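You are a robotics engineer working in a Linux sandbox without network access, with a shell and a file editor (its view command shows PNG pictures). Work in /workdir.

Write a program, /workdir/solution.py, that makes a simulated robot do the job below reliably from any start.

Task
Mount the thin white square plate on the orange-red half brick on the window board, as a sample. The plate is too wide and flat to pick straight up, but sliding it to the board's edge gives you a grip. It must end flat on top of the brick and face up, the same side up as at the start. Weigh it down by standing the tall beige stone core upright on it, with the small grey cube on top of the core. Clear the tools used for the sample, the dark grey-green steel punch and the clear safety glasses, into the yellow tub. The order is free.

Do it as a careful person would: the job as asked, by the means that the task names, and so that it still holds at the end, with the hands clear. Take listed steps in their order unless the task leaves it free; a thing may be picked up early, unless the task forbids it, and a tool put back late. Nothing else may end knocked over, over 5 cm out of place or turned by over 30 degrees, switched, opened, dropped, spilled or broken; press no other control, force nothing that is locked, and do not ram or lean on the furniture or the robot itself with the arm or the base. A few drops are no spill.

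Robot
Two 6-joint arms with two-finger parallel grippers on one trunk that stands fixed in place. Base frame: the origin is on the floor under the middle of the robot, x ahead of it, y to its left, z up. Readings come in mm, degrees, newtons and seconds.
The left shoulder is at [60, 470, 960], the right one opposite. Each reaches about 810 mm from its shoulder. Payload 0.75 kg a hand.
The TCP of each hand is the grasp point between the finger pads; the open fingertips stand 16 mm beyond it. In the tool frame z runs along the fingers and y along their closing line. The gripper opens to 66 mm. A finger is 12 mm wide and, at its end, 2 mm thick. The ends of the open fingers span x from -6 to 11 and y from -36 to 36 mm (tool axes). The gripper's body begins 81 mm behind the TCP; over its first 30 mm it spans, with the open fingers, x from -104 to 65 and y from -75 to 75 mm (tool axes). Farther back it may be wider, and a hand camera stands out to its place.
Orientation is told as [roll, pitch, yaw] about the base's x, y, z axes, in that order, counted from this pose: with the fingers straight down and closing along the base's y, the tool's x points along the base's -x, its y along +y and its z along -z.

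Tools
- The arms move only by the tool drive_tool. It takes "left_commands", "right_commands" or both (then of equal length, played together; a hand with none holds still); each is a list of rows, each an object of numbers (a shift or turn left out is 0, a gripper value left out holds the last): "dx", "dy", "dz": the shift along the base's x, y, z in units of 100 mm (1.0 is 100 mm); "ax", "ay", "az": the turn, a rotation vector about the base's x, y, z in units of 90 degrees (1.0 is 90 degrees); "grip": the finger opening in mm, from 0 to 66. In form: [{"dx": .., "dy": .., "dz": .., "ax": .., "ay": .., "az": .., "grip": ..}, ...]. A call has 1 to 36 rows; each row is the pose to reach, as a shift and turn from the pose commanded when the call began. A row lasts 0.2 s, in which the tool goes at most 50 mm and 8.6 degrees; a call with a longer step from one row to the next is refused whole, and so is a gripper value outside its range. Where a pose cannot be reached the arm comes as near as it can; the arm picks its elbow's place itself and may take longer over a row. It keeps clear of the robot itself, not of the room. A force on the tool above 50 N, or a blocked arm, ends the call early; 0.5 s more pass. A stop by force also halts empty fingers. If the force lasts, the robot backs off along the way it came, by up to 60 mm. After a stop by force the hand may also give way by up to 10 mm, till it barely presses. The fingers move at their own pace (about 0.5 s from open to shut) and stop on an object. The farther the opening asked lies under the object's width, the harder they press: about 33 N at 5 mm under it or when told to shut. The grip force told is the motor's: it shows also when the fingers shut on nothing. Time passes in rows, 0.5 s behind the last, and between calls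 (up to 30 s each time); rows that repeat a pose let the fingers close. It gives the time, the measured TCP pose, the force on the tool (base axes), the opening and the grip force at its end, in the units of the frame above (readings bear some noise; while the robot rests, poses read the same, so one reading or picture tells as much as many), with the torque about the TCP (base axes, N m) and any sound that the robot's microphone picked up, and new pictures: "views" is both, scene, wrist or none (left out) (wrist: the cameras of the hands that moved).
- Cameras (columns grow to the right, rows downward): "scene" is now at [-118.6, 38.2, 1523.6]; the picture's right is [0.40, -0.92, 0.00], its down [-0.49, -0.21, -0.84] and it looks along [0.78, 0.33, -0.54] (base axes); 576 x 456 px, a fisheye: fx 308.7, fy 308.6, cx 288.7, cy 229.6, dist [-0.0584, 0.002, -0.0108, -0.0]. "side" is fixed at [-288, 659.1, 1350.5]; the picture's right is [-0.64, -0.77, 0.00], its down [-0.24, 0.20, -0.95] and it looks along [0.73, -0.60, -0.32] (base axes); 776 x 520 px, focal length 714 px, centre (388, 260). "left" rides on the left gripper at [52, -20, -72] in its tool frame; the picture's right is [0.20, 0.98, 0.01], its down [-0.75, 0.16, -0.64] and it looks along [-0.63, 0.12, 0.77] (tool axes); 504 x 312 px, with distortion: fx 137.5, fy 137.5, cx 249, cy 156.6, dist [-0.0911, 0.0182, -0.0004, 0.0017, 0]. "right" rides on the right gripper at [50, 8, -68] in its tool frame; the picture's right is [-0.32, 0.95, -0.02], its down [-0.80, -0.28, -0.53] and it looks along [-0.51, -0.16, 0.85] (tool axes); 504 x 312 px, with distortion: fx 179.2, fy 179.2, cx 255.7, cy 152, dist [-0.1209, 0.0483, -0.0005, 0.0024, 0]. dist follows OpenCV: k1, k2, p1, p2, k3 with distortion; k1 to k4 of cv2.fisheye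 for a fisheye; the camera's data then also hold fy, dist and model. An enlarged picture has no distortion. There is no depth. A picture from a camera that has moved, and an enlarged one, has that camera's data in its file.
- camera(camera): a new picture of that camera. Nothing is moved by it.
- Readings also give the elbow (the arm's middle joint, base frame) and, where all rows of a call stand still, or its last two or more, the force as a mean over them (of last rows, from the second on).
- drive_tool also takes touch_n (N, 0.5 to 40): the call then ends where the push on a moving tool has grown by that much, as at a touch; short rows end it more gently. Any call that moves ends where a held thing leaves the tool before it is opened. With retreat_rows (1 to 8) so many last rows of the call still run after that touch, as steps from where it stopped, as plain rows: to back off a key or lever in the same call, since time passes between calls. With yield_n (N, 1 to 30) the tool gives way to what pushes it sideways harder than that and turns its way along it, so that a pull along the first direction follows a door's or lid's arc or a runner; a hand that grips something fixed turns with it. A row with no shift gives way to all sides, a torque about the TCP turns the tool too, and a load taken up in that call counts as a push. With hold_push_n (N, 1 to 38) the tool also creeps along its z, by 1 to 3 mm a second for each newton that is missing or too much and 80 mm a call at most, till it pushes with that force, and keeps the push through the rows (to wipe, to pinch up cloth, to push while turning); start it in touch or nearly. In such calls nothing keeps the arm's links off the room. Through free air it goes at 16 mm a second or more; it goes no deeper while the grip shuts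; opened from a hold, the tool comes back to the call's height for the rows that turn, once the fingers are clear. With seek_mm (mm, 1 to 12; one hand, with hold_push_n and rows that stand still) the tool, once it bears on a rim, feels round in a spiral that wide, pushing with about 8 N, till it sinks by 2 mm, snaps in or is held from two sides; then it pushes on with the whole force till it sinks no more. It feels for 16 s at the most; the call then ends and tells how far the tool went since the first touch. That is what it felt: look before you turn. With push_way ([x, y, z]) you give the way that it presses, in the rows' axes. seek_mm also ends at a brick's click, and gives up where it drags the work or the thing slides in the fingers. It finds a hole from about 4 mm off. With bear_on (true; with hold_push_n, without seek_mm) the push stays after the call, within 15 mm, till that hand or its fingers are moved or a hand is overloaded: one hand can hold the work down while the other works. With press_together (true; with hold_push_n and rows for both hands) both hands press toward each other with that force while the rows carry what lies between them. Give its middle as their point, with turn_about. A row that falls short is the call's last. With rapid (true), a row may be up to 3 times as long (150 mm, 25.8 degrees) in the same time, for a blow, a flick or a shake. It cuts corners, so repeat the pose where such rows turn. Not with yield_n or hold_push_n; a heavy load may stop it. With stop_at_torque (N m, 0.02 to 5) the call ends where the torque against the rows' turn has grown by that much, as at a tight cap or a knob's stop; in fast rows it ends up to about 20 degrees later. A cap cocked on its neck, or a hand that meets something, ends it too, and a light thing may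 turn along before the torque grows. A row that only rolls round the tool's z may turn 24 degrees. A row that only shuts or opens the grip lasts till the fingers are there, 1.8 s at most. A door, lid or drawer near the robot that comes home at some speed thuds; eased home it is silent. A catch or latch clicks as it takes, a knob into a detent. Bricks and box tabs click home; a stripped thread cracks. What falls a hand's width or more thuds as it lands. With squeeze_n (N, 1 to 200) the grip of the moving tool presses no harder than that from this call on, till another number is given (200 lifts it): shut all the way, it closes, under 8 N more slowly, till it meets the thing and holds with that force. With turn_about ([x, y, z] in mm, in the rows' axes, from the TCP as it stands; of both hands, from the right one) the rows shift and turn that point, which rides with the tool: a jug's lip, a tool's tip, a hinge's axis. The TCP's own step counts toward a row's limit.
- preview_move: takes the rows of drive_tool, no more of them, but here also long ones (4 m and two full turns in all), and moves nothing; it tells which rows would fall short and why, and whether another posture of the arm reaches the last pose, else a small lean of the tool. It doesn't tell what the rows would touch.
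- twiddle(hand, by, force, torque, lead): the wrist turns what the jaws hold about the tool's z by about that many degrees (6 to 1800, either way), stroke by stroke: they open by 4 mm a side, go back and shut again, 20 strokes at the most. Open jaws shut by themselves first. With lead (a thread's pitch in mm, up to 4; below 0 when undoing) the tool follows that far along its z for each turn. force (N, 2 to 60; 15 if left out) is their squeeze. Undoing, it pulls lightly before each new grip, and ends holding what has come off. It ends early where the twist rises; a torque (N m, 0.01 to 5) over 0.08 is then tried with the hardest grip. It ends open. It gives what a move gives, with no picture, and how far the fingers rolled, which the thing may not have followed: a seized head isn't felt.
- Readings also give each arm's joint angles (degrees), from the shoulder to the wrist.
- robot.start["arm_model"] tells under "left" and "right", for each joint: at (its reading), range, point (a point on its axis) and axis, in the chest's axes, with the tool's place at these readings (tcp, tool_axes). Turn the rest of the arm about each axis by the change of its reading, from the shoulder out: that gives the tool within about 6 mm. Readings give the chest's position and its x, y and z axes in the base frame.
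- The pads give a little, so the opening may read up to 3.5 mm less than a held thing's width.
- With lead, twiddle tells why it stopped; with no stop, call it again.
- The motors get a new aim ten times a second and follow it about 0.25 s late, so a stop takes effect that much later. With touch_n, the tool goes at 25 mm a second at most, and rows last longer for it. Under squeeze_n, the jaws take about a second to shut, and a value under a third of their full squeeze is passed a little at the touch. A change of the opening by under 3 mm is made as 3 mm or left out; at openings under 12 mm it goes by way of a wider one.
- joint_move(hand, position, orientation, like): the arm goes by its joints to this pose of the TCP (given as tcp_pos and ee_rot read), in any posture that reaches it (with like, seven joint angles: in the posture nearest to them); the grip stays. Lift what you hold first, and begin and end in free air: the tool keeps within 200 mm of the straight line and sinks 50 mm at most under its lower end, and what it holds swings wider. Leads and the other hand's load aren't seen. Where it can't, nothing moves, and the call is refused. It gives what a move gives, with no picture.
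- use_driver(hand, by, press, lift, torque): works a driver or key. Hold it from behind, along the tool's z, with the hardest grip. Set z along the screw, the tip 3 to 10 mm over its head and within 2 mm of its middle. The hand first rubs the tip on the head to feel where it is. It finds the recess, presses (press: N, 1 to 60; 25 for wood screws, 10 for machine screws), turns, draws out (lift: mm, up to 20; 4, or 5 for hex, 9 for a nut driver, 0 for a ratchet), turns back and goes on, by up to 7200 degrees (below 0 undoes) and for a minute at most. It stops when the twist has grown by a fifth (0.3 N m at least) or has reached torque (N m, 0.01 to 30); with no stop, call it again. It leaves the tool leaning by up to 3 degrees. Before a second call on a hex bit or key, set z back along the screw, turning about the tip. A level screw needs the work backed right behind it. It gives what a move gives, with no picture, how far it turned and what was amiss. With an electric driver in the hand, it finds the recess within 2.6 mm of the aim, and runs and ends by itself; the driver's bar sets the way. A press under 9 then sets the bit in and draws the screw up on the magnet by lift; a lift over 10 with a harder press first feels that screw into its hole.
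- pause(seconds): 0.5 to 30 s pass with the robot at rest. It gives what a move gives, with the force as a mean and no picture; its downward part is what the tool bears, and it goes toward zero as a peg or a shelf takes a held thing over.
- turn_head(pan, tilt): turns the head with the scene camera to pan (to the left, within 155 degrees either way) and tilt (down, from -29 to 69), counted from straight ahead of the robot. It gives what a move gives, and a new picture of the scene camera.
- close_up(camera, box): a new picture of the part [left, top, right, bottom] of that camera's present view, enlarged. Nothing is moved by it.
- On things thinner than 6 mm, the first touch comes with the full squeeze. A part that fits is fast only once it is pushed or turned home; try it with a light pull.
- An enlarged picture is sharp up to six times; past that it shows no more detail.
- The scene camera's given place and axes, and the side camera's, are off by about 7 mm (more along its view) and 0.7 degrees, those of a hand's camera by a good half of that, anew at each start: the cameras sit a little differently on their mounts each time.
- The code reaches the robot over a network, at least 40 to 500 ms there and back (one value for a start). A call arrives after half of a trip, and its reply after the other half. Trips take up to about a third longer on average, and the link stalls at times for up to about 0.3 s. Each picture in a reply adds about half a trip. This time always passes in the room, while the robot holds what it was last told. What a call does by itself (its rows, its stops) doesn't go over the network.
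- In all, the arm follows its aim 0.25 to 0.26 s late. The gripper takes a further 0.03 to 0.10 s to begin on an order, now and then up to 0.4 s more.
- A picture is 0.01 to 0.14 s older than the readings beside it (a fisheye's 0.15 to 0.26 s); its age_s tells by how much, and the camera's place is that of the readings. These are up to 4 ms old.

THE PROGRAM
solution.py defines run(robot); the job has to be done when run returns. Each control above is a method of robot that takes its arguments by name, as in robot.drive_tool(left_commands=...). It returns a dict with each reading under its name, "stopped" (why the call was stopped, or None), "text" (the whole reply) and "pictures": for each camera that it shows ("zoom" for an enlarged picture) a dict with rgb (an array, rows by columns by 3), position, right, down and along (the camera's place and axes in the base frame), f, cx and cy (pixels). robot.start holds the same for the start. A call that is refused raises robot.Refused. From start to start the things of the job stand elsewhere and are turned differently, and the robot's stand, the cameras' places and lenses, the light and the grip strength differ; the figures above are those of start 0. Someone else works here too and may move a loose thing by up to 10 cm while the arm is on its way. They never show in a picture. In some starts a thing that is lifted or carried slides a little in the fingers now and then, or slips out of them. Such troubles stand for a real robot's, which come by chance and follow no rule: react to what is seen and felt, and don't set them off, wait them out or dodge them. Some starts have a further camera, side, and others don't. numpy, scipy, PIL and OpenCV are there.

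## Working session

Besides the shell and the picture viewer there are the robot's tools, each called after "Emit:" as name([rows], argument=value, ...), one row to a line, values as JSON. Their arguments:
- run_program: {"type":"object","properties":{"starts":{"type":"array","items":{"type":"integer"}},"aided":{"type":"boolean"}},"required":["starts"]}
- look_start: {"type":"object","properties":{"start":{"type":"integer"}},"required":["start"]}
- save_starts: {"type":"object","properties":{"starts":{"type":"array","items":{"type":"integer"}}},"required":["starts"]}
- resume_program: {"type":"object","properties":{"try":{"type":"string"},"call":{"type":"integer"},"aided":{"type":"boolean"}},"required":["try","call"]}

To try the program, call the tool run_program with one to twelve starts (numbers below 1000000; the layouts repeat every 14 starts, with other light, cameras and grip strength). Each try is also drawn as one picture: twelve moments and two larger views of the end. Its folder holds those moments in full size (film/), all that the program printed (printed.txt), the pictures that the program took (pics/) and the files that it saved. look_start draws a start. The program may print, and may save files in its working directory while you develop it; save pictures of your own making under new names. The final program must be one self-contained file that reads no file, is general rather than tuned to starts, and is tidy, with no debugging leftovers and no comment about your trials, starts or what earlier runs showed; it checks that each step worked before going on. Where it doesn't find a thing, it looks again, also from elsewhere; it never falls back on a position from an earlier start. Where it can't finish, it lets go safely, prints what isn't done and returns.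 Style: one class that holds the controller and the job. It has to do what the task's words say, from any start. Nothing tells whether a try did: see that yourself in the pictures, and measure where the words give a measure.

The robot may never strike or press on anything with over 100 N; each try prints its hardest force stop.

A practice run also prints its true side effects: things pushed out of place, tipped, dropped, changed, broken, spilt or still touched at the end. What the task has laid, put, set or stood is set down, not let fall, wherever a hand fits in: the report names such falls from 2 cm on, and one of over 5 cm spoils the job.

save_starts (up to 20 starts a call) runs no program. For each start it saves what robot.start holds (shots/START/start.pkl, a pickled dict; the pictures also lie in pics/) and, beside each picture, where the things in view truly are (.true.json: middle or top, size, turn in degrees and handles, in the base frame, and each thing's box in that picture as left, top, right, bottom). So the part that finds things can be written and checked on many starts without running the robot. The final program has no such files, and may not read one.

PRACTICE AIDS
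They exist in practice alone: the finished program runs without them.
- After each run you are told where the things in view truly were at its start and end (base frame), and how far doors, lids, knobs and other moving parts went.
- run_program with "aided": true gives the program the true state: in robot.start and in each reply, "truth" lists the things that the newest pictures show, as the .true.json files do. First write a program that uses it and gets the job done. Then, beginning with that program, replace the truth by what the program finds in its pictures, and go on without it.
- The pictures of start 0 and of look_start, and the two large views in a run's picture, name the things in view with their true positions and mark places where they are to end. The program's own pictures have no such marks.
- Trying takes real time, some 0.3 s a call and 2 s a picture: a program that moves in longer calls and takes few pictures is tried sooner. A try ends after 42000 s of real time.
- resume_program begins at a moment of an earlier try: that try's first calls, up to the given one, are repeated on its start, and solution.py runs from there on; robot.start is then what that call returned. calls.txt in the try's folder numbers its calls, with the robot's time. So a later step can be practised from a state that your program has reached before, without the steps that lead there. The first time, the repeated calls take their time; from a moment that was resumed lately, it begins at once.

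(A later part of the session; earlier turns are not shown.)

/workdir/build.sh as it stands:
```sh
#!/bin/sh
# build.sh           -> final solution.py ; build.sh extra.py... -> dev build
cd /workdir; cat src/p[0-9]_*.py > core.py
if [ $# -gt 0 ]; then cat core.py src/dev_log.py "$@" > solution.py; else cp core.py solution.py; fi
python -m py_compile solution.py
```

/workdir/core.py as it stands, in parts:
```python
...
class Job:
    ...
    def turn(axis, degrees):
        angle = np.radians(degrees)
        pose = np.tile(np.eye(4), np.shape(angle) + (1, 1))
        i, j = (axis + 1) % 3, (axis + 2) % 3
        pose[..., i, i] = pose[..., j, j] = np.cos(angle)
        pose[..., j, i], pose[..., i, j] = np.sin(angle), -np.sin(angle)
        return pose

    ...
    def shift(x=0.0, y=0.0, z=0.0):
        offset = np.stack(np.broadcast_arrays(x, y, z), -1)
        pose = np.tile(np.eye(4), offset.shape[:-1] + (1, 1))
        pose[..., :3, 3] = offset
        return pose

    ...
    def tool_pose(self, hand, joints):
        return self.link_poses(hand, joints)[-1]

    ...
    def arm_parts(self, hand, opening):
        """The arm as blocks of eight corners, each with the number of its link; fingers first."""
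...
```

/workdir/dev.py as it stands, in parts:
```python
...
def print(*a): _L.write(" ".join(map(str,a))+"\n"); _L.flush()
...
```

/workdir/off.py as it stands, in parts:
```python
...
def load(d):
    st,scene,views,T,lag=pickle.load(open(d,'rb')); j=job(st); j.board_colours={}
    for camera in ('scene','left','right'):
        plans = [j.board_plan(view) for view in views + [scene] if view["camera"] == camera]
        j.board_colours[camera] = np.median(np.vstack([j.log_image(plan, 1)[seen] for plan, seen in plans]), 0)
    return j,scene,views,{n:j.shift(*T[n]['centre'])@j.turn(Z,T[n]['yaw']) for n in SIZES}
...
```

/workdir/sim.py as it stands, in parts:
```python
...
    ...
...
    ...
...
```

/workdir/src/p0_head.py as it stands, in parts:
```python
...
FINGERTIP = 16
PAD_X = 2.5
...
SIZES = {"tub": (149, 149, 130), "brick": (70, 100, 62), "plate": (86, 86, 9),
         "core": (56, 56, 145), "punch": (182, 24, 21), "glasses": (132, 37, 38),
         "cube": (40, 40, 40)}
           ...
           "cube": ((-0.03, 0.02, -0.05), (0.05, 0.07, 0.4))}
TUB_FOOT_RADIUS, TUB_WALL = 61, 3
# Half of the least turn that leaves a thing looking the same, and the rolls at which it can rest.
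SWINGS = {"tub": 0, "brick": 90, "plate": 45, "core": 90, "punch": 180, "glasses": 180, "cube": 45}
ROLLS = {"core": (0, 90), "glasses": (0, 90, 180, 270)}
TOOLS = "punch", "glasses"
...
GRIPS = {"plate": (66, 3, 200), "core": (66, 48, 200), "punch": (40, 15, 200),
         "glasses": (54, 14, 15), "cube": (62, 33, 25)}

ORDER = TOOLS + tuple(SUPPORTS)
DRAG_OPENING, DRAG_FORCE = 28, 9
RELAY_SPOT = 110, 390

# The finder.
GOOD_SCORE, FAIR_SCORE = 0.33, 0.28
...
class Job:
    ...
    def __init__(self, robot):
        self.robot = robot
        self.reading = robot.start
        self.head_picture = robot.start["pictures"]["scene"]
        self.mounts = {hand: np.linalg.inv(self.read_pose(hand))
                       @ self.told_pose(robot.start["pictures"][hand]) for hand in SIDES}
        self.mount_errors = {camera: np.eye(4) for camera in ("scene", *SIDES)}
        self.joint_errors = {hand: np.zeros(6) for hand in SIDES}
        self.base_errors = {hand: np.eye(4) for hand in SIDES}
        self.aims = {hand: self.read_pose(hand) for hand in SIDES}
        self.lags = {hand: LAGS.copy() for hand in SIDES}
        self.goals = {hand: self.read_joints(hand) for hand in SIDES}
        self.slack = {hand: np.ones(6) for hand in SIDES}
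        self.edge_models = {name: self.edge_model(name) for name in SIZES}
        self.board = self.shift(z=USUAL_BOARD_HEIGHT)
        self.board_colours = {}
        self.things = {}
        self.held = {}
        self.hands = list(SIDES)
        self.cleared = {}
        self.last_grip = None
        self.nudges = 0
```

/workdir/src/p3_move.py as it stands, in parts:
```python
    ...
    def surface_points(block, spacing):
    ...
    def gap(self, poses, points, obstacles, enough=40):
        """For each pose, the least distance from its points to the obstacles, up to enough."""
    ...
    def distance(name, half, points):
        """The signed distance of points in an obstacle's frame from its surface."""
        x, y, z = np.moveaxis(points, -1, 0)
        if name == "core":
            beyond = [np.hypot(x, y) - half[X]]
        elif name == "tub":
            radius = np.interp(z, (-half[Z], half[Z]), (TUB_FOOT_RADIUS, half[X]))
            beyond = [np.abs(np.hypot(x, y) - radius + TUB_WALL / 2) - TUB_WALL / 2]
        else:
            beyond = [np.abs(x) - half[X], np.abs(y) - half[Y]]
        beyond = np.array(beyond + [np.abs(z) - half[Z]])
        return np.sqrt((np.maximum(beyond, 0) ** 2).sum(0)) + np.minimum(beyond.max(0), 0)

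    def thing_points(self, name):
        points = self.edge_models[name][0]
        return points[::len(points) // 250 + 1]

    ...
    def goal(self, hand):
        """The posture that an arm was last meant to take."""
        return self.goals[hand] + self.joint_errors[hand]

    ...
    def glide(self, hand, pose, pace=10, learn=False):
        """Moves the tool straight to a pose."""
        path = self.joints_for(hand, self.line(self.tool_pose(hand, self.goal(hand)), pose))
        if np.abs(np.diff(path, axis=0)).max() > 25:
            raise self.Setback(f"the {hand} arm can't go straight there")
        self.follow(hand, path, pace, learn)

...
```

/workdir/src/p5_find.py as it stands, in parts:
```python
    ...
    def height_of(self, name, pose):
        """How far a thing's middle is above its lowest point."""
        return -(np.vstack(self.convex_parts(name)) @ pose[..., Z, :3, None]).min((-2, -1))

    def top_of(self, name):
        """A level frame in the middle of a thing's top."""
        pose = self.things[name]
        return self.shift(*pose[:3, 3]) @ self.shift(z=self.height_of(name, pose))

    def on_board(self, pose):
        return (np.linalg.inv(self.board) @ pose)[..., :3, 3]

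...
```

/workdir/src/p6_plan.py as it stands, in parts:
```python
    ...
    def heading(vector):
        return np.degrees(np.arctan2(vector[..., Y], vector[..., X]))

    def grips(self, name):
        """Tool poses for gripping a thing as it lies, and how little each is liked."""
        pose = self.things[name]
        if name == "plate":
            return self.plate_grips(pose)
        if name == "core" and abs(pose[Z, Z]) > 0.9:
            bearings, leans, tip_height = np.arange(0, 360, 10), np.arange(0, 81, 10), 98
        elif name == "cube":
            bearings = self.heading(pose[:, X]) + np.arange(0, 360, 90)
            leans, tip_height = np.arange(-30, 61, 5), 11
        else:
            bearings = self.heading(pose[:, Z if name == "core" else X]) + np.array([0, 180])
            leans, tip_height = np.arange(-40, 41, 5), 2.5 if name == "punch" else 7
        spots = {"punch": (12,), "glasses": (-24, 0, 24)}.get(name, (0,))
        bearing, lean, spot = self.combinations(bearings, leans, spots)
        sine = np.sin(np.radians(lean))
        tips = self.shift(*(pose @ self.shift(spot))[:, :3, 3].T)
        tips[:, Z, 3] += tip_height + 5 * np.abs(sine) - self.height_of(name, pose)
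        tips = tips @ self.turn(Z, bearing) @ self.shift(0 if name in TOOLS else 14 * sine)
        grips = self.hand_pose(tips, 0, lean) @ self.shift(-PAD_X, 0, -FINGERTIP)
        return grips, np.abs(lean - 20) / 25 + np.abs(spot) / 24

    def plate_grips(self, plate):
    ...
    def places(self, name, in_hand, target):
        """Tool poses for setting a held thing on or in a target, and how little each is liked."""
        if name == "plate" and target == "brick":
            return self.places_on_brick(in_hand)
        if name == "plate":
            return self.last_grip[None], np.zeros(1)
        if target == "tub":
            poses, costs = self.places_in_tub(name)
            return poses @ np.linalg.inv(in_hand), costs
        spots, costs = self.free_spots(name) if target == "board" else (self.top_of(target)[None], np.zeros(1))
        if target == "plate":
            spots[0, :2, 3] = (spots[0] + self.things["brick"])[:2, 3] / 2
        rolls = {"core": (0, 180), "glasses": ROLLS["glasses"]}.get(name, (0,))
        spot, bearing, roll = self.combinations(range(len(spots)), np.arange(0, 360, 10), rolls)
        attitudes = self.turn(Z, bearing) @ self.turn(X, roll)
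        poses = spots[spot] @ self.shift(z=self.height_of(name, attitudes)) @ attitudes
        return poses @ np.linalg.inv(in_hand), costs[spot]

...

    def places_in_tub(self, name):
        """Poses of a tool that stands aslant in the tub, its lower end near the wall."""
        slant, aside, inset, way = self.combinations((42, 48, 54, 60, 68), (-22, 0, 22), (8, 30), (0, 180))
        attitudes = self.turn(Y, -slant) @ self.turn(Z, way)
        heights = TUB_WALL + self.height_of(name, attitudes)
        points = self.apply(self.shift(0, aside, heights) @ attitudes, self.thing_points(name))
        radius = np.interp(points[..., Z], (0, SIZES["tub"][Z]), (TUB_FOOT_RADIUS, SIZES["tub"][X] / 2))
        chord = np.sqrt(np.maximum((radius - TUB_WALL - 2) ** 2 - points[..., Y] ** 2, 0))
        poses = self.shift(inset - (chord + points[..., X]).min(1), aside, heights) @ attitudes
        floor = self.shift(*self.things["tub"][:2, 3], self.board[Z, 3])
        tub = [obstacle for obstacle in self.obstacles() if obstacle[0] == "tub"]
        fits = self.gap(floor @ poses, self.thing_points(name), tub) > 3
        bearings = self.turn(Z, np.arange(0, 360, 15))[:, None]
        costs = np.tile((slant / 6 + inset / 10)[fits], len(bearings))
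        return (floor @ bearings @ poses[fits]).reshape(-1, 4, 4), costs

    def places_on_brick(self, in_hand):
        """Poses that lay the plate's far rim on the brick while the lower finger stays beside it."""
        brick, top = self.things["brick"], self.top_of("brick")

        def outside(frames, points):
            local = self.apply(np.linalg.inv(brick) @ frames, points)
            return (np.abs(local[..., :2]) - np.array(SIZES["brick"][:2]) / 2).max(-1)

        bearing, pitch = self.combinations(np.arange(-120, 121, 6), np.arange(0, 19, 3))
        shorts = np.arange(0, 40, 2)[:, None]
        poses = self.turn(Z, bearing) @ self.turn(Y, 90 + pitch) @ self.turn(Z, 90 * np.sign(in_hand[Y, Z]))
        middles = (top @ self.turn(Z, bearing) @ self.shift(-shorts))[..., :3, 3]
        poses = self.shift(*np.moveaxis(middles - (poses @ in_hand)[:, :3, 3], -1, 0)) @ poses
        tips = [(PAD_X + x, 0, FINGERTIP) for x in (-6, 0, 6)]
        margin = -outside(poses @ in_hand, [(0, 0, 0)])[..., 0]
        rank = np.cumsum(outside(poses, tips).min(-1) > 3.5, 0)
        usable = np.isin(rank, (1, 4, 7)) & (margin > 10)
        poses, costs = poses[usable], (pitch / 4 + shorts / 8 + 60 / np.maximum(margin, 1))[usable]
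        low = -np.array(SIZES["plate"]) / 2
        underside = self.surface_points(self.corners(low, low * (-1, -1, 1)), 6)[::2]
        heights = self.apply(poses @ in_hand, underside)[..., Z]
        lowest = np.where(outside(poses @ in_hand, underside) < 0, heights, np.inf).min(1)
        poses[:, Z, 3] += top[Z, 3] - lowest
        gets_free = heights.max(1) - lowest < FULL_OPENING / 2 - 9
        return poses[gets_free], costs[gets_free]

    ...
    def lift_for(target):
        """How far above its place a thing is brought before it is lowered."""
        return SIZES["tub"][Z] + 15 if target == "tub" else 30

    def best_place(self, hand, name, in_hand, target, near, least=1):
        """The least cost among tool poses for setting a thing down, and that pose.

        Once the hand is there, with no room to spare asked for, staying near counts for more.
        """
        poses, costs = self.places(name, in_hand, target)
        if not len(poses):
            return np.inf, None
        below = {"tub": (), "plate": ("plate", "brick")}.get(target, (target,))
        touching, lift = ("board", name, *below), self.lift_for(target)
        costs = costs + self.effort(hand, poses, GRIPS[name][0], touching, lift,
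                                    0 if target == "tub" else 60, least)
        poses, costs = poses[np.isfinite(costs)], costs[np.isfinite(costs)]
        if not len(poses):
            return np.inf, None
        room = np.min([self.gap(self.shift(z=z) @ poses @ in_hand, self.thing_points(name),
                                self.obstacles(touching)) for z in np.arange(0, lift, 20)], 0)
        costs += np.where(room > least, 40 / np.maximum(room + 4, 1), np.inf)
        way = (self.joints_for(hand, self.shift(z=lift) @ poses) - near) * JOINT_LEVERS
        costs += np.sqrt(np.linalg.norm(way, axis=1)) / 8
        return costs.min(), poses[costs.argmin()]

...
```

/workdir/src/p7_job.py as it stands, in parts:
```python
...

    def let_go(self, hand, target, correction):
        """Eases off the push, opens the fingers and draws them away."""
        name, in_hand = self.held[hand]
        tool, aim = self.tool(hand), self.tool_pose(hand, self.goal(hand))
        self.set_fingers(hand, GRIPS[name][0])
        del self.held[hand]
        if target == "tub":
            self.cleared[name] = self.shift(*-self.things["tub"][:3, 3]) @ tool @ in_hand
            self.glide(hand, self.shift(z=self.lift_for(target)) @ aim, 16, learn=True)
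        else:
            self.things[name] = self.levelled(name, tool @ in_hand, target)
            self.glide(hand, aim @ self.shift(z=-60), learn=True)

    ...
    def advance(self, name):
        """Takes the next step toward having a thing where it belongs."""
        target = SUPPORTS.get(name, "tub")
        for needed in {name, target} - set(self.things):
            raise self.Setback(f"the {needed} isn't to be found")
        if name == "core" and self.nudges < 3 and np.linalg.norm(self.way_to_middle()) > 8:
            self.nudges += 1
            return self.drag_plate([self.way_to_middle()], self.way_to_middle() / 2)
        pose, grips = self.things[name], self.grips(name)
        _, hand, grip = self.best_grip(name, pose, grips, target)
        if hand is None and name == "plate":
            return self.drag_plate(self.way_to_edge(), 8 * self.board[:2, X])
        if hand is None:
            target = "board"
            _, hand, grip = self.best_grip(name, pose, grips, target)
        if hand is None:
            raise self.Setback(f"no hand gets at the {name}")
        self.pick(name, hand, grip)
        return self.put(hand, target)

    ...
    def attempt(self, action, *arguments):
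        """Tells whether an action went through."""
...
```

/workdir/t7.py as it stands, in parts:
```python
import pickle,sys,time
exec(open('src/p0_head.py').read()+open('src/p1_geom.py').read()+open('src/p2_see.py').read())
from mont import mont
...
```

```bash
        except (self.Setback, self.robot.Refused) as setback:
            print(f"Setback: {setback}")
            return False
        return True

    def work(self):
        """Surveys the board and takes a step, till all is done or has failed too often."""
        failures = dict.fromkeys(ORDER, 0)
        for _ in range(30):
            if not self.attempt(self.survey):
                continue
            ready = [name for name in ORDER if not self.is_done(name) and failures[name] < 6
                     and (SUPPORTS.get(name) not in SUPPORTS or self.is_done(SUPPORTS[name]))]
            if not ready:
                break
            name = min(ready, key=lambda name: failures[name] // 2)
            if not self.attempt(self.advance, name):
                failures[name] += 1
                self.recover()

    def run(self):
        if any(self.attempt(self.calibrate) for _ in range(3)):
            self.work()
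        for hand in SIDES:
            self.attempt(self.rest, hand)
        undone = [name for name in ORDER if not self.is_done(name)]
        print(f"Not in place: {', '.join(undone)}." if undone else "The job is done.")


def run(robot):
    Job(robot).run()
EOF
python - <<'EOF'
s=open('/workdir/src/p3_move.py').read()
s=s.replace('''        if hand in self.held:
            name, in_hand = self.held[hand]
            gaps.append''','''        if hand in self.held and opening is None:
            name, in_hand = self.held[hand]
            gaps.append''')
open('/workdir/src/p3_move.py','w').write(s)
EOF
cat > sim.py <<'EOF'
"""Offline kinematic test of planner + job logic: python sim.py first last [jitter]"""
from off import *
import builtins,core,traceback
WID={'plate':8,'core':55,'punch':23,'glasses':36,'cube':39}
class R:
    class Refused(Exception): pass
def desc(j,p): return 'b%.0f/l%.0f'%(j.heading(p[:3,2]),np.degrees(np.arccos(np.clip(-p[2,2],-1,1))))
class Fake(Job):
    def read_joints(s,h): return s.goals[h]
    def opening(s,h): return s.w[h]
    def follow(s,h,path,pace,learn=False): s.goals[h]=path[-1]-s.joint_errors[h]
    def set_fingers(s,h,o,**k): s.w[h]=o or WID[s.cur]
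    def reset_aim(s,h): pass
    def board_view(s): return None
    def hand_view(s,h): return None
    def refit_load(s,h,v): n,ih=s.held[h]; s.held[h]=n,s.shift(s.rng.normal()*1.5,0,s.rng.normal()*1.5)@s.turn(Y,s.rng.normal())@ih
    def look_again(s,n,v):
        if n in s.things: s.things[n]=s.shift(*s.rng.normal(size=2)*1.5)@s.things[n]
    def survey(s):
        for h in SIDES: s.rest(h)
    def feel(s,h,pose,*a):
        s.glide(h,pose); n=s.held[h][0] if h in s.held else 'plate'; q=s.joints(h)
        s.out+=' >%s cl%.0f e%.0f'%(desc(s,pose),s.clearance(h,q[None],GRIPS[n][0] if h in s.held else None,('board',n,'brick',SUPPORTS.get(n)))[0],q[2]); return np.eye(4)
    def pick(s,n,h,g):
        s.cur=n; q=s.joints_for(h,g); s.out+=' | %s %s %s cl%.0f e%.0f'%(n[:3],h[0],desc(s,g),s.clearance(h,q[None],GRIPS[n][0],('board',n))[0],q[2]); Job.pick(s,n,h,g)
    def put(s,h,t):
        if t=='board': s.out+=' RELAY'
        Job.put(s,h,t)
    def drag_plate(s,way,bias):
        s.out+=' | drag'; Job.drag_plate(s,way,bias); s.things['plate']=s.shift(*(way[-1]+s.rng.normal(size=2)*2+(2,0)))@s.things['plate']; s.out+=' %s'%np.round(way[-1]).astype(int)
def layouts():
    try: return pickle.load(open('layouts.pkl','rb'))
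    except Exception:
        L=[]
        for c in CALS[1:7]+CALS[8:]:
            j,v,views,T=load(c); L.append((c[14:-8],j.board,j.mounts,{n:np.linalg.inv(j.board)@j.shift(0,0,j.board[2,3]+SIZES[n][2]/2-T[n][2,3])@T[n] for n in T}))
        pickle.dump(L,open('layouts.pkl','wb')); return L
def make(k,jit):
    L=layouts(); tag,board,mounts,T=L[k%len(L)]; rng=np.random.default_rng(k)
    j=job(dict(mounts=mounts,joint_errors={h:np.zeros(6) for h in SIDES},held={},nudges=0,rng=rng,w={h:66 for h in SIDES},out='',robot=R)); j.__class__=Fake
    j.board=board if not jit else j.shift(rng.normal()*6,rng.normal()*10,rng.uniform(857,874)-865)@j.shift(z=865-L[(k//len(L)+k)%len(L)][1][2,3])@L[(k//len(L)+k)%len(L)][1]
    j.things={n:j.board@T[n] for n in T}
    def move(n,d,a):
        for _ in range(50):
            r=rng.uniform(*d); p=j.shift(*(j.turn(Z,rng.uniform(0,360))[:2,0]*r))@j.things[n]@j.turn(Z,rng.uniform(-a,a))
            if j.gap(p[None],j.thing_points(n),j.obstacles(('board',n)))[0]>12 and j.on_board(p)[0]>(60 if n=='tub' else 30) and j.on_board(p)[1]>170: j.things[n]=p; return
    if jit:
        for n in T: move(n,(0,12),45 if n in('plate','cube') else 10)
    if jit>1: n=list(T)[rng.integers(7)]; move(n,(30,100),20); j.out+=' moved '+n
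    j.goals={h:j.joints_for(h,j.rest_pose(h)) for h in SIDES}
    return tag,j
if __name__=='__main__':
  for k in range(int(sys.argv[1]),int(sys.argv[2])):
    tag,j=make(k,int(sys.argv[3])); t0=time.time()
    def pr(x): j.out+=' !!'+x[9:]
    core.print=pr
    try: j.work()
    except Exception: traceback.print_exc()
    print(k,'L'+tag,'OK' if all(j.is_done(n) for n in ORDER) else 'FAIL','%.0fs'%(time.time()-t0),j.out[:700],flush=True)
EOF
./build.sh; export OMP_NUM_THREADS=1 OPENBLAS_NUM_THREADS=1; python sim.py 0 1 0; (python sim.py 1 6 0 > v/s1.txt & python sim.py 6 11 0 > v/s2.txt; wait); cat v/s1.txt v/s2.txt
```

```text
0 L3 FAIL 205s  | pun l b-93/l10 cl2 e108 RELAY >b-72/l9 cl14 e81 | pun l b-72/l25 cl8 e97 >b45/l30 cl10 e118 | gla l b-89/l0 cl28 e104 RELAY >b98/l1 cl40 e104 | gla l b-82/l0 cl28 e104 RELAY >b-82/l1 cl40 e105 | gla l b-82/l0 cl28 e104 RELAY >b98/l1 cl40 e103 | gla l b-82/l0 cl28 e104 RELAY >b98/l0 cl40 e104 | gla l b-82/l0 cl28 e104 RELAY >b98/l1 cl40 e103 | gla l b-82/l0 cl28 e104 RELAY >b-82/l2 cl40 e105 | gla l b-82/l0 cl28 e104 RELAY >b-82/l1 cl40 e105 | gla l b-82/l0 cl28 e104 RELAY >b98/l1 cl40 e103 | gla l b-82/l0 cl28 e104 RELAY >b-82/l0 cl40 e105 | gla l b-82/l0 cl28 e104 RELAY >b98/l1 cl40 e103 | gla l b-82/l0 cl28 e104 RELAY >b-82/l2 cl40 e105 | gla l b-82/l0 cl28 e104 RELAY >b-82/l1 cl40 e105
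Still running in the background as job /tmp/bash_jobs.1000/0f538ad4defb (pid 3777).
```

```bash
kill -- -$(cat /tmp/bash_jobs.1000/0f538ad4defb/pid); cd /workdir; cut -c1-330 v/s1.txt v/s2.txt; python - <<'EOF'
import pickle
d=pickle.load(open('/workdir/runs/011_start16/d093_survey.pkl','rb'))
print(d[1]['punch'],d[1]['tub']); import numpy as np; np.set_printoptions(precision=2,suppress=True); print(d[0]['cleared']['punch'], d[0]['things']['tub'][:3,3])
EOF
```

```text
1 L14 FAIL 223s  | pun l b97/l25 cl6 e77 >b45/l28 cl12 e113 | gla l b-84/l5 cl27 e101 RELAY >b-73/l6 cl40 e97 | gla l b-73/l5 cl27 e97 RELAY >b-73/l5 cl40 e97 | gla l b-73/l5 cl27 e97 RELAY >b-73/l5 cl40 e97 | gla l b-73/l5 cl27 e97 RELAY >b-73/l5 cl40 e98 | gla l b-73/l5 cl27 e97 RELAY >b-73/l4 cl40 e96 | gla l b-73/l5 cl27 e97
2 L15 FAIL 132s  | pun l b88/l25 cl3 e53 >b30/l27 cl11 e87 | gla l b-100/l5 cl27 e95 RELAY >b-92/l5 cl40 e82 | gla l b-92/l5 cl27 e82 RELAY >b-92/l6 cl40 e82 | gla l b-92/l5 cl27 e82 RELAY >b-92/l5 cl39 e82 | gla l b-92/l5 cl27 e82 RELAY >b-92/l7 cl36 e83 | gla l b-92/l5 cl27 e82 RELAY >b-92/l5 cl39 e82 | gla l b-92/l5 cl27 e82 
6 L21 FAIL 171s  | pun l b90/l30 cl9 e83 >b-45/l23 cl17 e105 | gla l b-106/l5 cl27 e111 RELAY >b-101/l4 cl40 e111 | gla l b-101/l0 cl28 e110 RELAY >b-101/l1 cl40 e110 | gla l b-101/l0 cl28 e110 RELAY >b79/l1 cl40 e109 | gla l b-101/l0 cl28 e110 RELAY >b-101/l0 cl40 e110 | gla l b-101/l0 cl28 e110 RELAY >b-101/l0 cl40 e110 | gla 
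7 L25 FAIL 173s  | pun l b-96/l20 cl27 e80 >b45/l34 cl5 e97 | gla l b-96/l5 cl27 e102 RELAY >b-75/l5 cl40 e88 | gla l b-75/l5 cl27 e88 RELAY >b-75/l4 cl40 e87 | gla l b-75/l5 cl27 e88 RELAY >b-75/l5 cl40 e88 | gla l b-75/l5 cl27 e88 RELAY >b-75/l2 cl40 e86 | gla l b-75/l5 cl27 e88 RELAY >b-75/l5 cl40 e88 | gla l b-75/l5 cl27 e88
{'name': 'masonry punch', 'centre': [490.0, 321.0, 931.0], 'size': [182.0, 24.0, 21.0], 'yaw': -60.0, 'tilt': 49, 'foot_top_z': [855.0, 1007.0]} {'name': 'rinsing tub', 'centre': [489.0, 327.0, 922.0], 'size': [150.0, 146.0, 130.0], 'yaw': -98.0, 'tilt': 0, 'foot_top_z': [857.0, 987.0]}
[[  0.27   0.86  -0.43 496.14]
 [ -0.45   0.5    0.74 320.89]
 [  0.85  -0.     0.53 940.78]
 [  0.     0.     0.     1.  ]] [495.1  323.09 923.11]
```

View /workdir/runs/011_start16/d097_re_glasses.jpg

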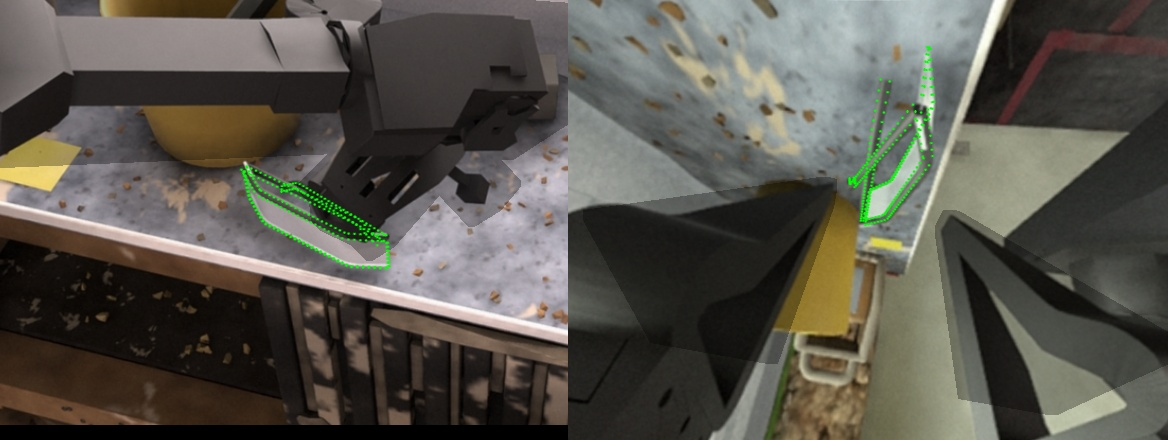

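```bash
cd /workdir && python - <<'EOF'
s=open('src/p3_move.py').read()
s=s.replace('''        if name == "core":
            beyond = [np.hypot(x, y) - half[X]]
''','''        if name == "core":
            beyond = [np.hypot(x, y) - half[X]]
        elif name == "punch":
            beyond = [np.abs(x) - half[X], np.hypot(y, z) - np.interp(x, (-91, -52), (3, 12))]
''')
open('src/p3_move.py','w').write(s)
EOF
./build.sh; cat > t18.py <<'EOF'
from sim import *
tag,j=make(1,0); h='left'
tub=('tub',j.shift(z=65),np.array(SIZES['tub'])/2)
punch=('punch',j.shift(6,0,74)@j.turn(Y,-49),np.array(SIZES['punch'])/2)
G=j.thing_points('glasses')[::2]
def hand(op):
    parts=j.arm_parts(h,op); return [j.surface_points(b,10 if i<2 else 18) for i,(l,b) in enumerate(parts[:8])]
H=hand(int(sys.argv[1]))
def ev(P):
    b,s,roll,x,y,lean,spot,way,drop=P.T
    att=j.turn(Z,b)@j.turn(Y,-s)@j.turn(X,roll)
    a2=att@j.turn(Z,180*(way>.5))
    pos=j.shift(x,y,3+drop+j.height_of('glasses',a2))
    tool=pos@att@j.shift(spot,0,-19+7+5*np.abs(np.sin(np.radians(lean))))@j.turn(Z,180)@j.turn(Y,180-lean)@j.shift(-PAD_X,0,-FINGERTIP)
    room=np.full(len(P),40.)
    for z in (0,15,30,50,70,100):
        for poses,pts in [(pos@a2,G)]+[(tool,p) for p in H]:
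            ok=room>-4
            room[ok]=np.minimum(room[ok],j.gap(j.shift(z=z)@poses[ok],pts,[tub,punch]))
    return room,pos[:,2,3]
rng=np.random.default_rng(0)
for drop,rr in ((0,0),(0,30),(12,0),(25,0)):
    R=np.array([(0,180),(35,80),(-rr,rr),(-40,40),(-40,40),(-20,35),(-30,30),(0,1),(drop,drop)],float)
    P=rng.uniform(*R.T,(30000,9))
    for it in range(7):
        room,z=ev(P); o=np.argsort(-room)[:60]; P=P[o]; room=room[o]; z=z[o]
        if it<6: P=np.vstack([P,np.clip(np.repeat(P,40,0)+rng.normal(size=(2400,9))*np.ptp(R,axis=1)*0.1*0.75**it,*R.T)])
    print('drop',drop,'roll',rr); print(np.c_[P,room,z][[0,10,30,59]])
EOF
export OMP_NUM_THREADS=1; time python t18.py 48
```

```text
drop 0 roll 0
[[110.3  69.9   0.  -16.4 -12.7  35.   30.    1.    0.    1.2  71.7]
 [108.3  63.5   0.  -15.2 -16.1  30.7  30.    0.6   0.    1.   70.7]
 [112.8  65.3   0.  -15.9 -14.8  33.1  28.8   1.    0.    1.   71.1]
 [123.8  65.4   0.  -15.1 -16.6  35.   30.    0.9   0.    0.9  71.1]]
drop 0 roll 30
[[138.8  61.1  19.  -19.6 -20.9  32.3  29.2   1.    0.    5.2  69.3]
 [136.4  54.7  20.3 -19.7 -20.7  31.9  28.5   0.9   0.    4.6  66.8]
 [133.1  58.5  21.3 -22.8 -18.5  31.1  28.7   1.    0.    4.2  68.3]
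 [122.   56.2  18.3 -24.2 -16.3  35.   30.    0.8   0.    4.   67.6]]
drop 12 roll 0
[[113.1  66.1   0.  -11.5 -15.4  34.1  30.    0.5  12.    6.8  83.2]
 [112.8  67.    0.   -9.4 -15.6  35.   28.6   0.9  12.    6.7  83.4]
 [115.5  66.    0.  -10.6 -16.   34.9  29.4   0.6  12.    6.6  83.2]
 [106.   63.2   0.  -19.3 -11.2  35.   30.    0.8  12.    6.4  82.6]]
drop 25 roll 0
[[107.8  75.5   0.   -7.9 -22.3  33.   29.    0.5  25.    8.   96.9]
 [132.9  62.1   0.  -18.4 -19.7  35.   30.    0.5  25.    7.9  95.3]
 [133.6  62.9   0.  -15.7 -19.9  33.   26.7   1.   25.    7.8  95.5]
 [118.1  75.1   0.   -8.3 -23.8  33.   27.9   0.7  25.    7.7  96.9]]
real	0m14.872s
user	0m12.737s
sys	0m1.560s
```

```bash
cd /workdir && cat > t19.py <<'EOF'
from sim import *
tag,j=make(1,0); h='left'
tub=('tub',j.shift(z=65),np.array(SIZES['tub'])/2)
other=('glasses',j.shift(3,0,60)@j.turn(Y,-40),np.array(SIZES['glasses'])/2)
G=j.thing_points('punch')[::2]
def hand(op):
    parts=j.arm_parts(h,op); return [j.surface_points(b,10 if i<2 else 18) for i,(l,b) in enumerate(parts[:8])]
H=hand(int(sys.argv[1]))
def ev(P):
    b,s,roll,x,y,lean,spot,way,drop=P.T
    att=j.turn(Z,b)@j.turn(Y,-s)@j.turn(X,roll)
    a2=att@j.turn(Z,180*(way>.5))
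    pos=j.shift(x,y,3+drop+j.height_of('punch',a2))
    tool=pos@att@j.shift(spot,0,-10.5+2.5+5*np.abs(np.sin(np.radians(lean))))@j.turn(Z,180)@j.turn(Y,180-lean)@j.shift(-PAD_X,0,-FINGERTIP)
    room=np.full(len(P),40.)
    for z in (0,15,30,50,70,100):
        for poses,pts in [(pos@a2,G)]+[(tool,p) for p in H]:
            ok=room>-4
            room[ok]=np.minimum(room[ok],j.gap(j.shift(z=z)@poses[ok],pts,[tub,other]))
    return room,pos[:,2,3]
rng=np.random.default_rng(0)
for way,sp,ln in ((0,12,30),(0,30,30),(0,30,15),(1,-12,30),(1,10,30),(1,25,30)):
    R=np.array([(0,180),(45,70),(0,0),(-40,40),(-40,40),(-20,ln),(sp,sp),(way,way),(0,0)],float)
    P=rng.uniform(*R.T,(20000,9))
    for it in range(7):
        room,z=ev(P); o=np.argsort(-room)[:60]; P=P[o]; room=room[o]; z=z[o]
        if it<6: P=np.vstack([P,np.clip(np.repeat(P,40,0)+rng.normal(size=(2400,9))*np.ptp(R,axis=1)*0.1*0.75**it,*R.T)])
    print(np.c_[P,room,z][[0,40]])
EOF
export OMP_NUM_THREADS=1; time python t19.py 38
```

```text
[[146.4  70.    0.  -14.6  40.   30.   12.    0.    0.    1.7  89.3]
 [146.4  70.    0.  -17.   39.5  29.   12.    0.    0.    1.3  89.3]]
[[134.9  70.    0.   -8.7 -28.9  30.   30.    0.    0.    3.8  89.3]
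 [  0.   70.    0.   11.1 -34.3  30.   30.    0.    0.    3.6  89.3]]
[[128.3  68.5   0.  -15.9 -23.5  15.   30.    0.    0.    1.6  88.5]
 [124.9  67.2   0.  -14.4 -24.2  15.   30.    0.    0.    1.4  87.8]]
[[ 31.3  47.4   0.  -38.6  40.   29.5 -12.    1.    0.   -0.8  76.4]
 [ 34.1  52.2   0.  -39.9  40.   29.3 -12.    1.    0.   -1.   80.7]]
[[137.7  60.6   0.  -17.1 -18.   28.9  10.    1.    0.    0.7  87. ]
 [118.2  70.    0.  -11.5 -20.5  30.   10.    1.    0.    0.3  91.8]]
[[143.1  68.2   0.  -13.9 -24.7  29.6  25.    1.    0.    3.5  91. ]
 [143.9  66.8   0.  -13.8 -24.1  29.1  25.    1.    0.    3.3  90.4]]
real	0m17.058s
user	0m15.827s
sys	0m0.964s
```

```bash
cd /workdir && python - <<'EOF'
s=open('src/p6_plan.py').read()
a=s.index('    def places_in_tub'); b=s.index('    def places_on_brick')
s=s[:a]+'''    def places_in_tub(self, name):
        """Poses in which a tool stands aslant in the tub, or nearly, and how little each is liked."""
        floor = self.shift(*self.things["tub"][:2, 3], self.board[Z, 3] + TUB_WALL)
        if name not in self.tub_places:
            crowded = bool(self.cleared)
            ranges = np.array([(0, 360), (48, 74), (-20, 34), (-28, 28), (-24, 24), (-8, 26)])
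            ranges[3:] *= crowded
            samples = np.random.default_rng(0).uniform(*ranges.T, (24000 if crowded else 2000, 6))
            bearing, slant, ahead, aside, roll, short = samples.T
            short = np.maximum(short, 0)
            attitudes = (self.turn(Y, -slant) @ self.turn(X, roll)
                         @ self.turn(Z, 180 * np.arange(len(samples))))
            poses = (self.turn(Z, bearing) @ self.shift(ahead, aside, short + self.height_of(name, attitudes))
                     @ attitudes)
            fits = self.room_on_way_down(name, floor @ poses, ("board", name), 100, 4) > 4
            self.tub_places[name] = poses[fits], (slant / 5 + np.abs(roll) / 12 + short / 3)[fits]
        return floor @ self.tub_places[name][0], self.tub_places[name][1]

    def room_on_way_down(self, name, poses, touching, lift, least):
        """The room round a thing that is lowered to each pose; exact only above the least."""
        room, obstacles = np.full(len(poses), 40.0), self.obstacles(touching)
        for height in np.arange(0, lift + 1, 20):
            free = room > least
            gaps = self.gap(self.shift(z=height) @ poses[free], self.thing_points(name), obstacles)
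            room[free] = np.minimum(room[free], gaps)
        return room

'''+s[b:]
s=s.replace('''        room = np.min([self.gap(self.shift(z=z) @ poses @ in_hand, self.thing_points(name),
                                self.obstacles(touching)) for z in np.arange(0, lift, 20)], 0)
''','''        room = self.room_on_way_down(name, poses @ in_hand, touching, lift, least)
''')
s=s.replace('''"glasses": (-24, 0, 24)}''','''"glasses": (-27, 27)}''')
s=s.replace('''        return grips, np.abs(lean - 20) / 25 + np.abs(spot) / 24
''','''        return grips, np.abs(np.abs(lean) - 30) / (6 if name in TOOLS else 25)
''')
open('src/p6_plan.py','w').write(s)
s=open('src/p7_job.py').read()
a=s.index('    def let_go'); b=s.index('    def drag_plate')
s=s[:a]+'''    def let_go(self, hand, target):
        """Opens the fingers and draws them away."""
        name, in_hand = self.held[hand]
        pose = self.resting_pose(name, self.tool(hand) @ in_hand, target)
        aim = self.tool_pose(hand, self.goal(hand))
        self.set_fingers(hand, GRIPS[name][0])
        del self.held[hand]
        if target == "tub":
            self.cleared[name] = pose
            self.glide(hand, self.shift(z=self.lift_for(target)) @ aim, 16, learn=True)
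        else:
            self.things[name] = pose
            self.glide(hand, aim @ self.shift(z=-60), learn=True)

    def resting_pose(self, name, pose, target):
        """Where a thing that is let go comes to rest; in the tub, counted from the tub's middle."""
        attitude = self.turn(Z, self.heading(pose[:, X]))
        if target == "tub":
            attitude = attitude @ self.turn(Y, -np.sign(pose[Z, X]) * TUB_SLANTS[name])
            return self.shift(z=self.height_of(name, attitude) + TUB_WALL - SIZES["tub"][Z] / 2) @ attitude
        floor = self.board if target == "board" else self.top_of(target)
        return self.shift(*pose[:2, 3], floor[Z, 3] + SIZES[name][Z] / 2) @ attitude

'''+s[b:]
s=s.replace('''        if target == "tub":
            self.glide(hand, self.shift(z=-10) @ above @ pose)
        correction = self.feel(hand, pose, 7 if target != "tub" else 45 if self.cleared else 15)
        self.let_go(hand, target, correction)
''','''        if target == "tub":
            self.glide(hand, self.shift(z=-10) @ above @ pose)
            self.feel(hand, pose, 40 if self.cleared else 15, 40)
        else:
            self.feel(hand, pose)
        self.let_go(hand, target)
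''')
s=s.replace('''        failures = dict.fromkeys(ORDER, 0)
        for _ in range(30):''','''        tries = dict.fromkeys(ORDER, 0)
        for _ in range(40):''').replace("failures[name] < 6","tries[name] < MOST_TRIES").replace('''failures[name] // 2)
            if not self.attempt(self.advance, name):
                failures[name] += 1
''','''tries[name] // 3)
            tries[name] += 1
            if not self.attempt(self.advance, name):
''')
s=s.replace('''        pose, grips = self.things[name], self.grips(name)
''','''        self.tub_places.clear()
        pose, grips = self.things[name], self.grips(name)
''')
open('src/p7_job.py','w').write(s)
s=open('src/p0_head.py').read()
s=s.replace('''RELAY_SPOT = 110, 390
''','''RELAY_SPOT = 110, 390
MOST_TRIES = 8
''').replace('''TUB_FOOT_RADIUS, TUB_WALL = 61, 3
''','''TUB_FOOT_RADIUS, TUB_WALL = 61, 3
TUB_SLANTS = {"punch": 49, "glasses": 40}
''').replace('''        self.nudges = 0
''','''        self.nudges = 0
        self.tub_places = {}
''').replace('"glasses": (54, 14, 15)','"glasses": (51, 14, 15)')
open('src/p0_head.py','w').write(s)
s=open('sim.py').read().replace("nudges=0,","nudges=0,tub_places={},").replace("    core.print=pr\n","    core.print=pr; core.MOST_TRIES=4\n").replace("s.out+=' >%s cl","s.out+=(' z%.0f'%s.on_board(pose@s.held[h][1])[2] if n in TOOLS else '')+' >%s cl")
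open('sim.py','w').write(s)
EOF
cat > par.sh <<'EOF'
#!/bin/bash
# par.sh first last jitter : sim.py on both CPUs
export OMP_NUM_THREADS=1 OPENBLAS_NUM_THREADS=1; m=$(( ($1+$2)/2 ))
timeout 560 python sim.py $1 $m $3 > v/s1.txt 2>&1 & timeout 560 python sim.py $m $2 $3 > v/s2.txt 2>&1; wait; cat v/s1.txt v/s2.txt
EOF
chmod +x par.sh; ./build.sh; ./par.sh 0 4 0
```

```text
0 L3 OK 42s  | pun l b-93/l15 cl2 e111 z79 >b41/l41 cl1 e123 | gla l b91/l30 cl15 e74 z93 >b18/l44 cl4 e134 | drag >b165/l0 cl40 e62 [-51  -2] | pla r b23/l70 cl16 e109 >b0/l90 cl34 e120 | drag >b150/l0 cl40 e92 [20  0] | cor r b0/l40 cl13 e86 >b15/l41 cl40 e103 | cub l b13/l50 cl10 e88 >b-70/l49 cl40 e53
1 L14 OK 36s  | pun l b97/l30 cl5 e73 z81 >b-39/l26 cl15 e116 | gla l b96/l25 cl17 e68 z95 >b65/l32 cl8 e108 | drag >b-30/l36 cl19 e80 [-181   58] | pla l b27/l64 cl20 e96 >b-6/l87 cl40 e81 | drag >b45/l12 cl40 e74 [14 -1] | cor r b10/l50 cl14 e64 >b-7/l52 cl40 e76 | cub l b73/l45 cl17 e80 >b-60/l44 cl40 e57
2 L15 OK 30s  | pun l b88/l25 cl3 e53 z80 >b-47/l29 cl11 e94 | gla l b80/l35 cl15 e65 z97 >b-55/l33 cl5 e85 | drag >b-90/l20 cl40 e66 [-18  10] | pla r b18/l73 cl31 e102 >b-6/l87 cl40 e114 | cor r b50/l30 cl12 e66 >b73/l28 cl40 e86 | cub l b-24/l55 cl2 e84 >b-60/l55 cl40 e42
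3 L16 OK 24s  | pun l b68/l30 cl11 e63 z79 >b-83/l25 cl15 e84 | gla l b68/l30 cl15 e88 z97 >b-89/l43 cl9 e91 | drag >b-45/l36 cl34 e64 [-138   52] | pla l b-40/l70 cl29 e128 >b-36/l84 cl40 e97 | drag >b-30/l0 cl37 e78 [ 6 -5] | cor r b0/l30 cl12 e81 >b6/l31 cl40 e87 | cub l b11/l50 cl12 e63 >b-60/l50 cl40 e48
```

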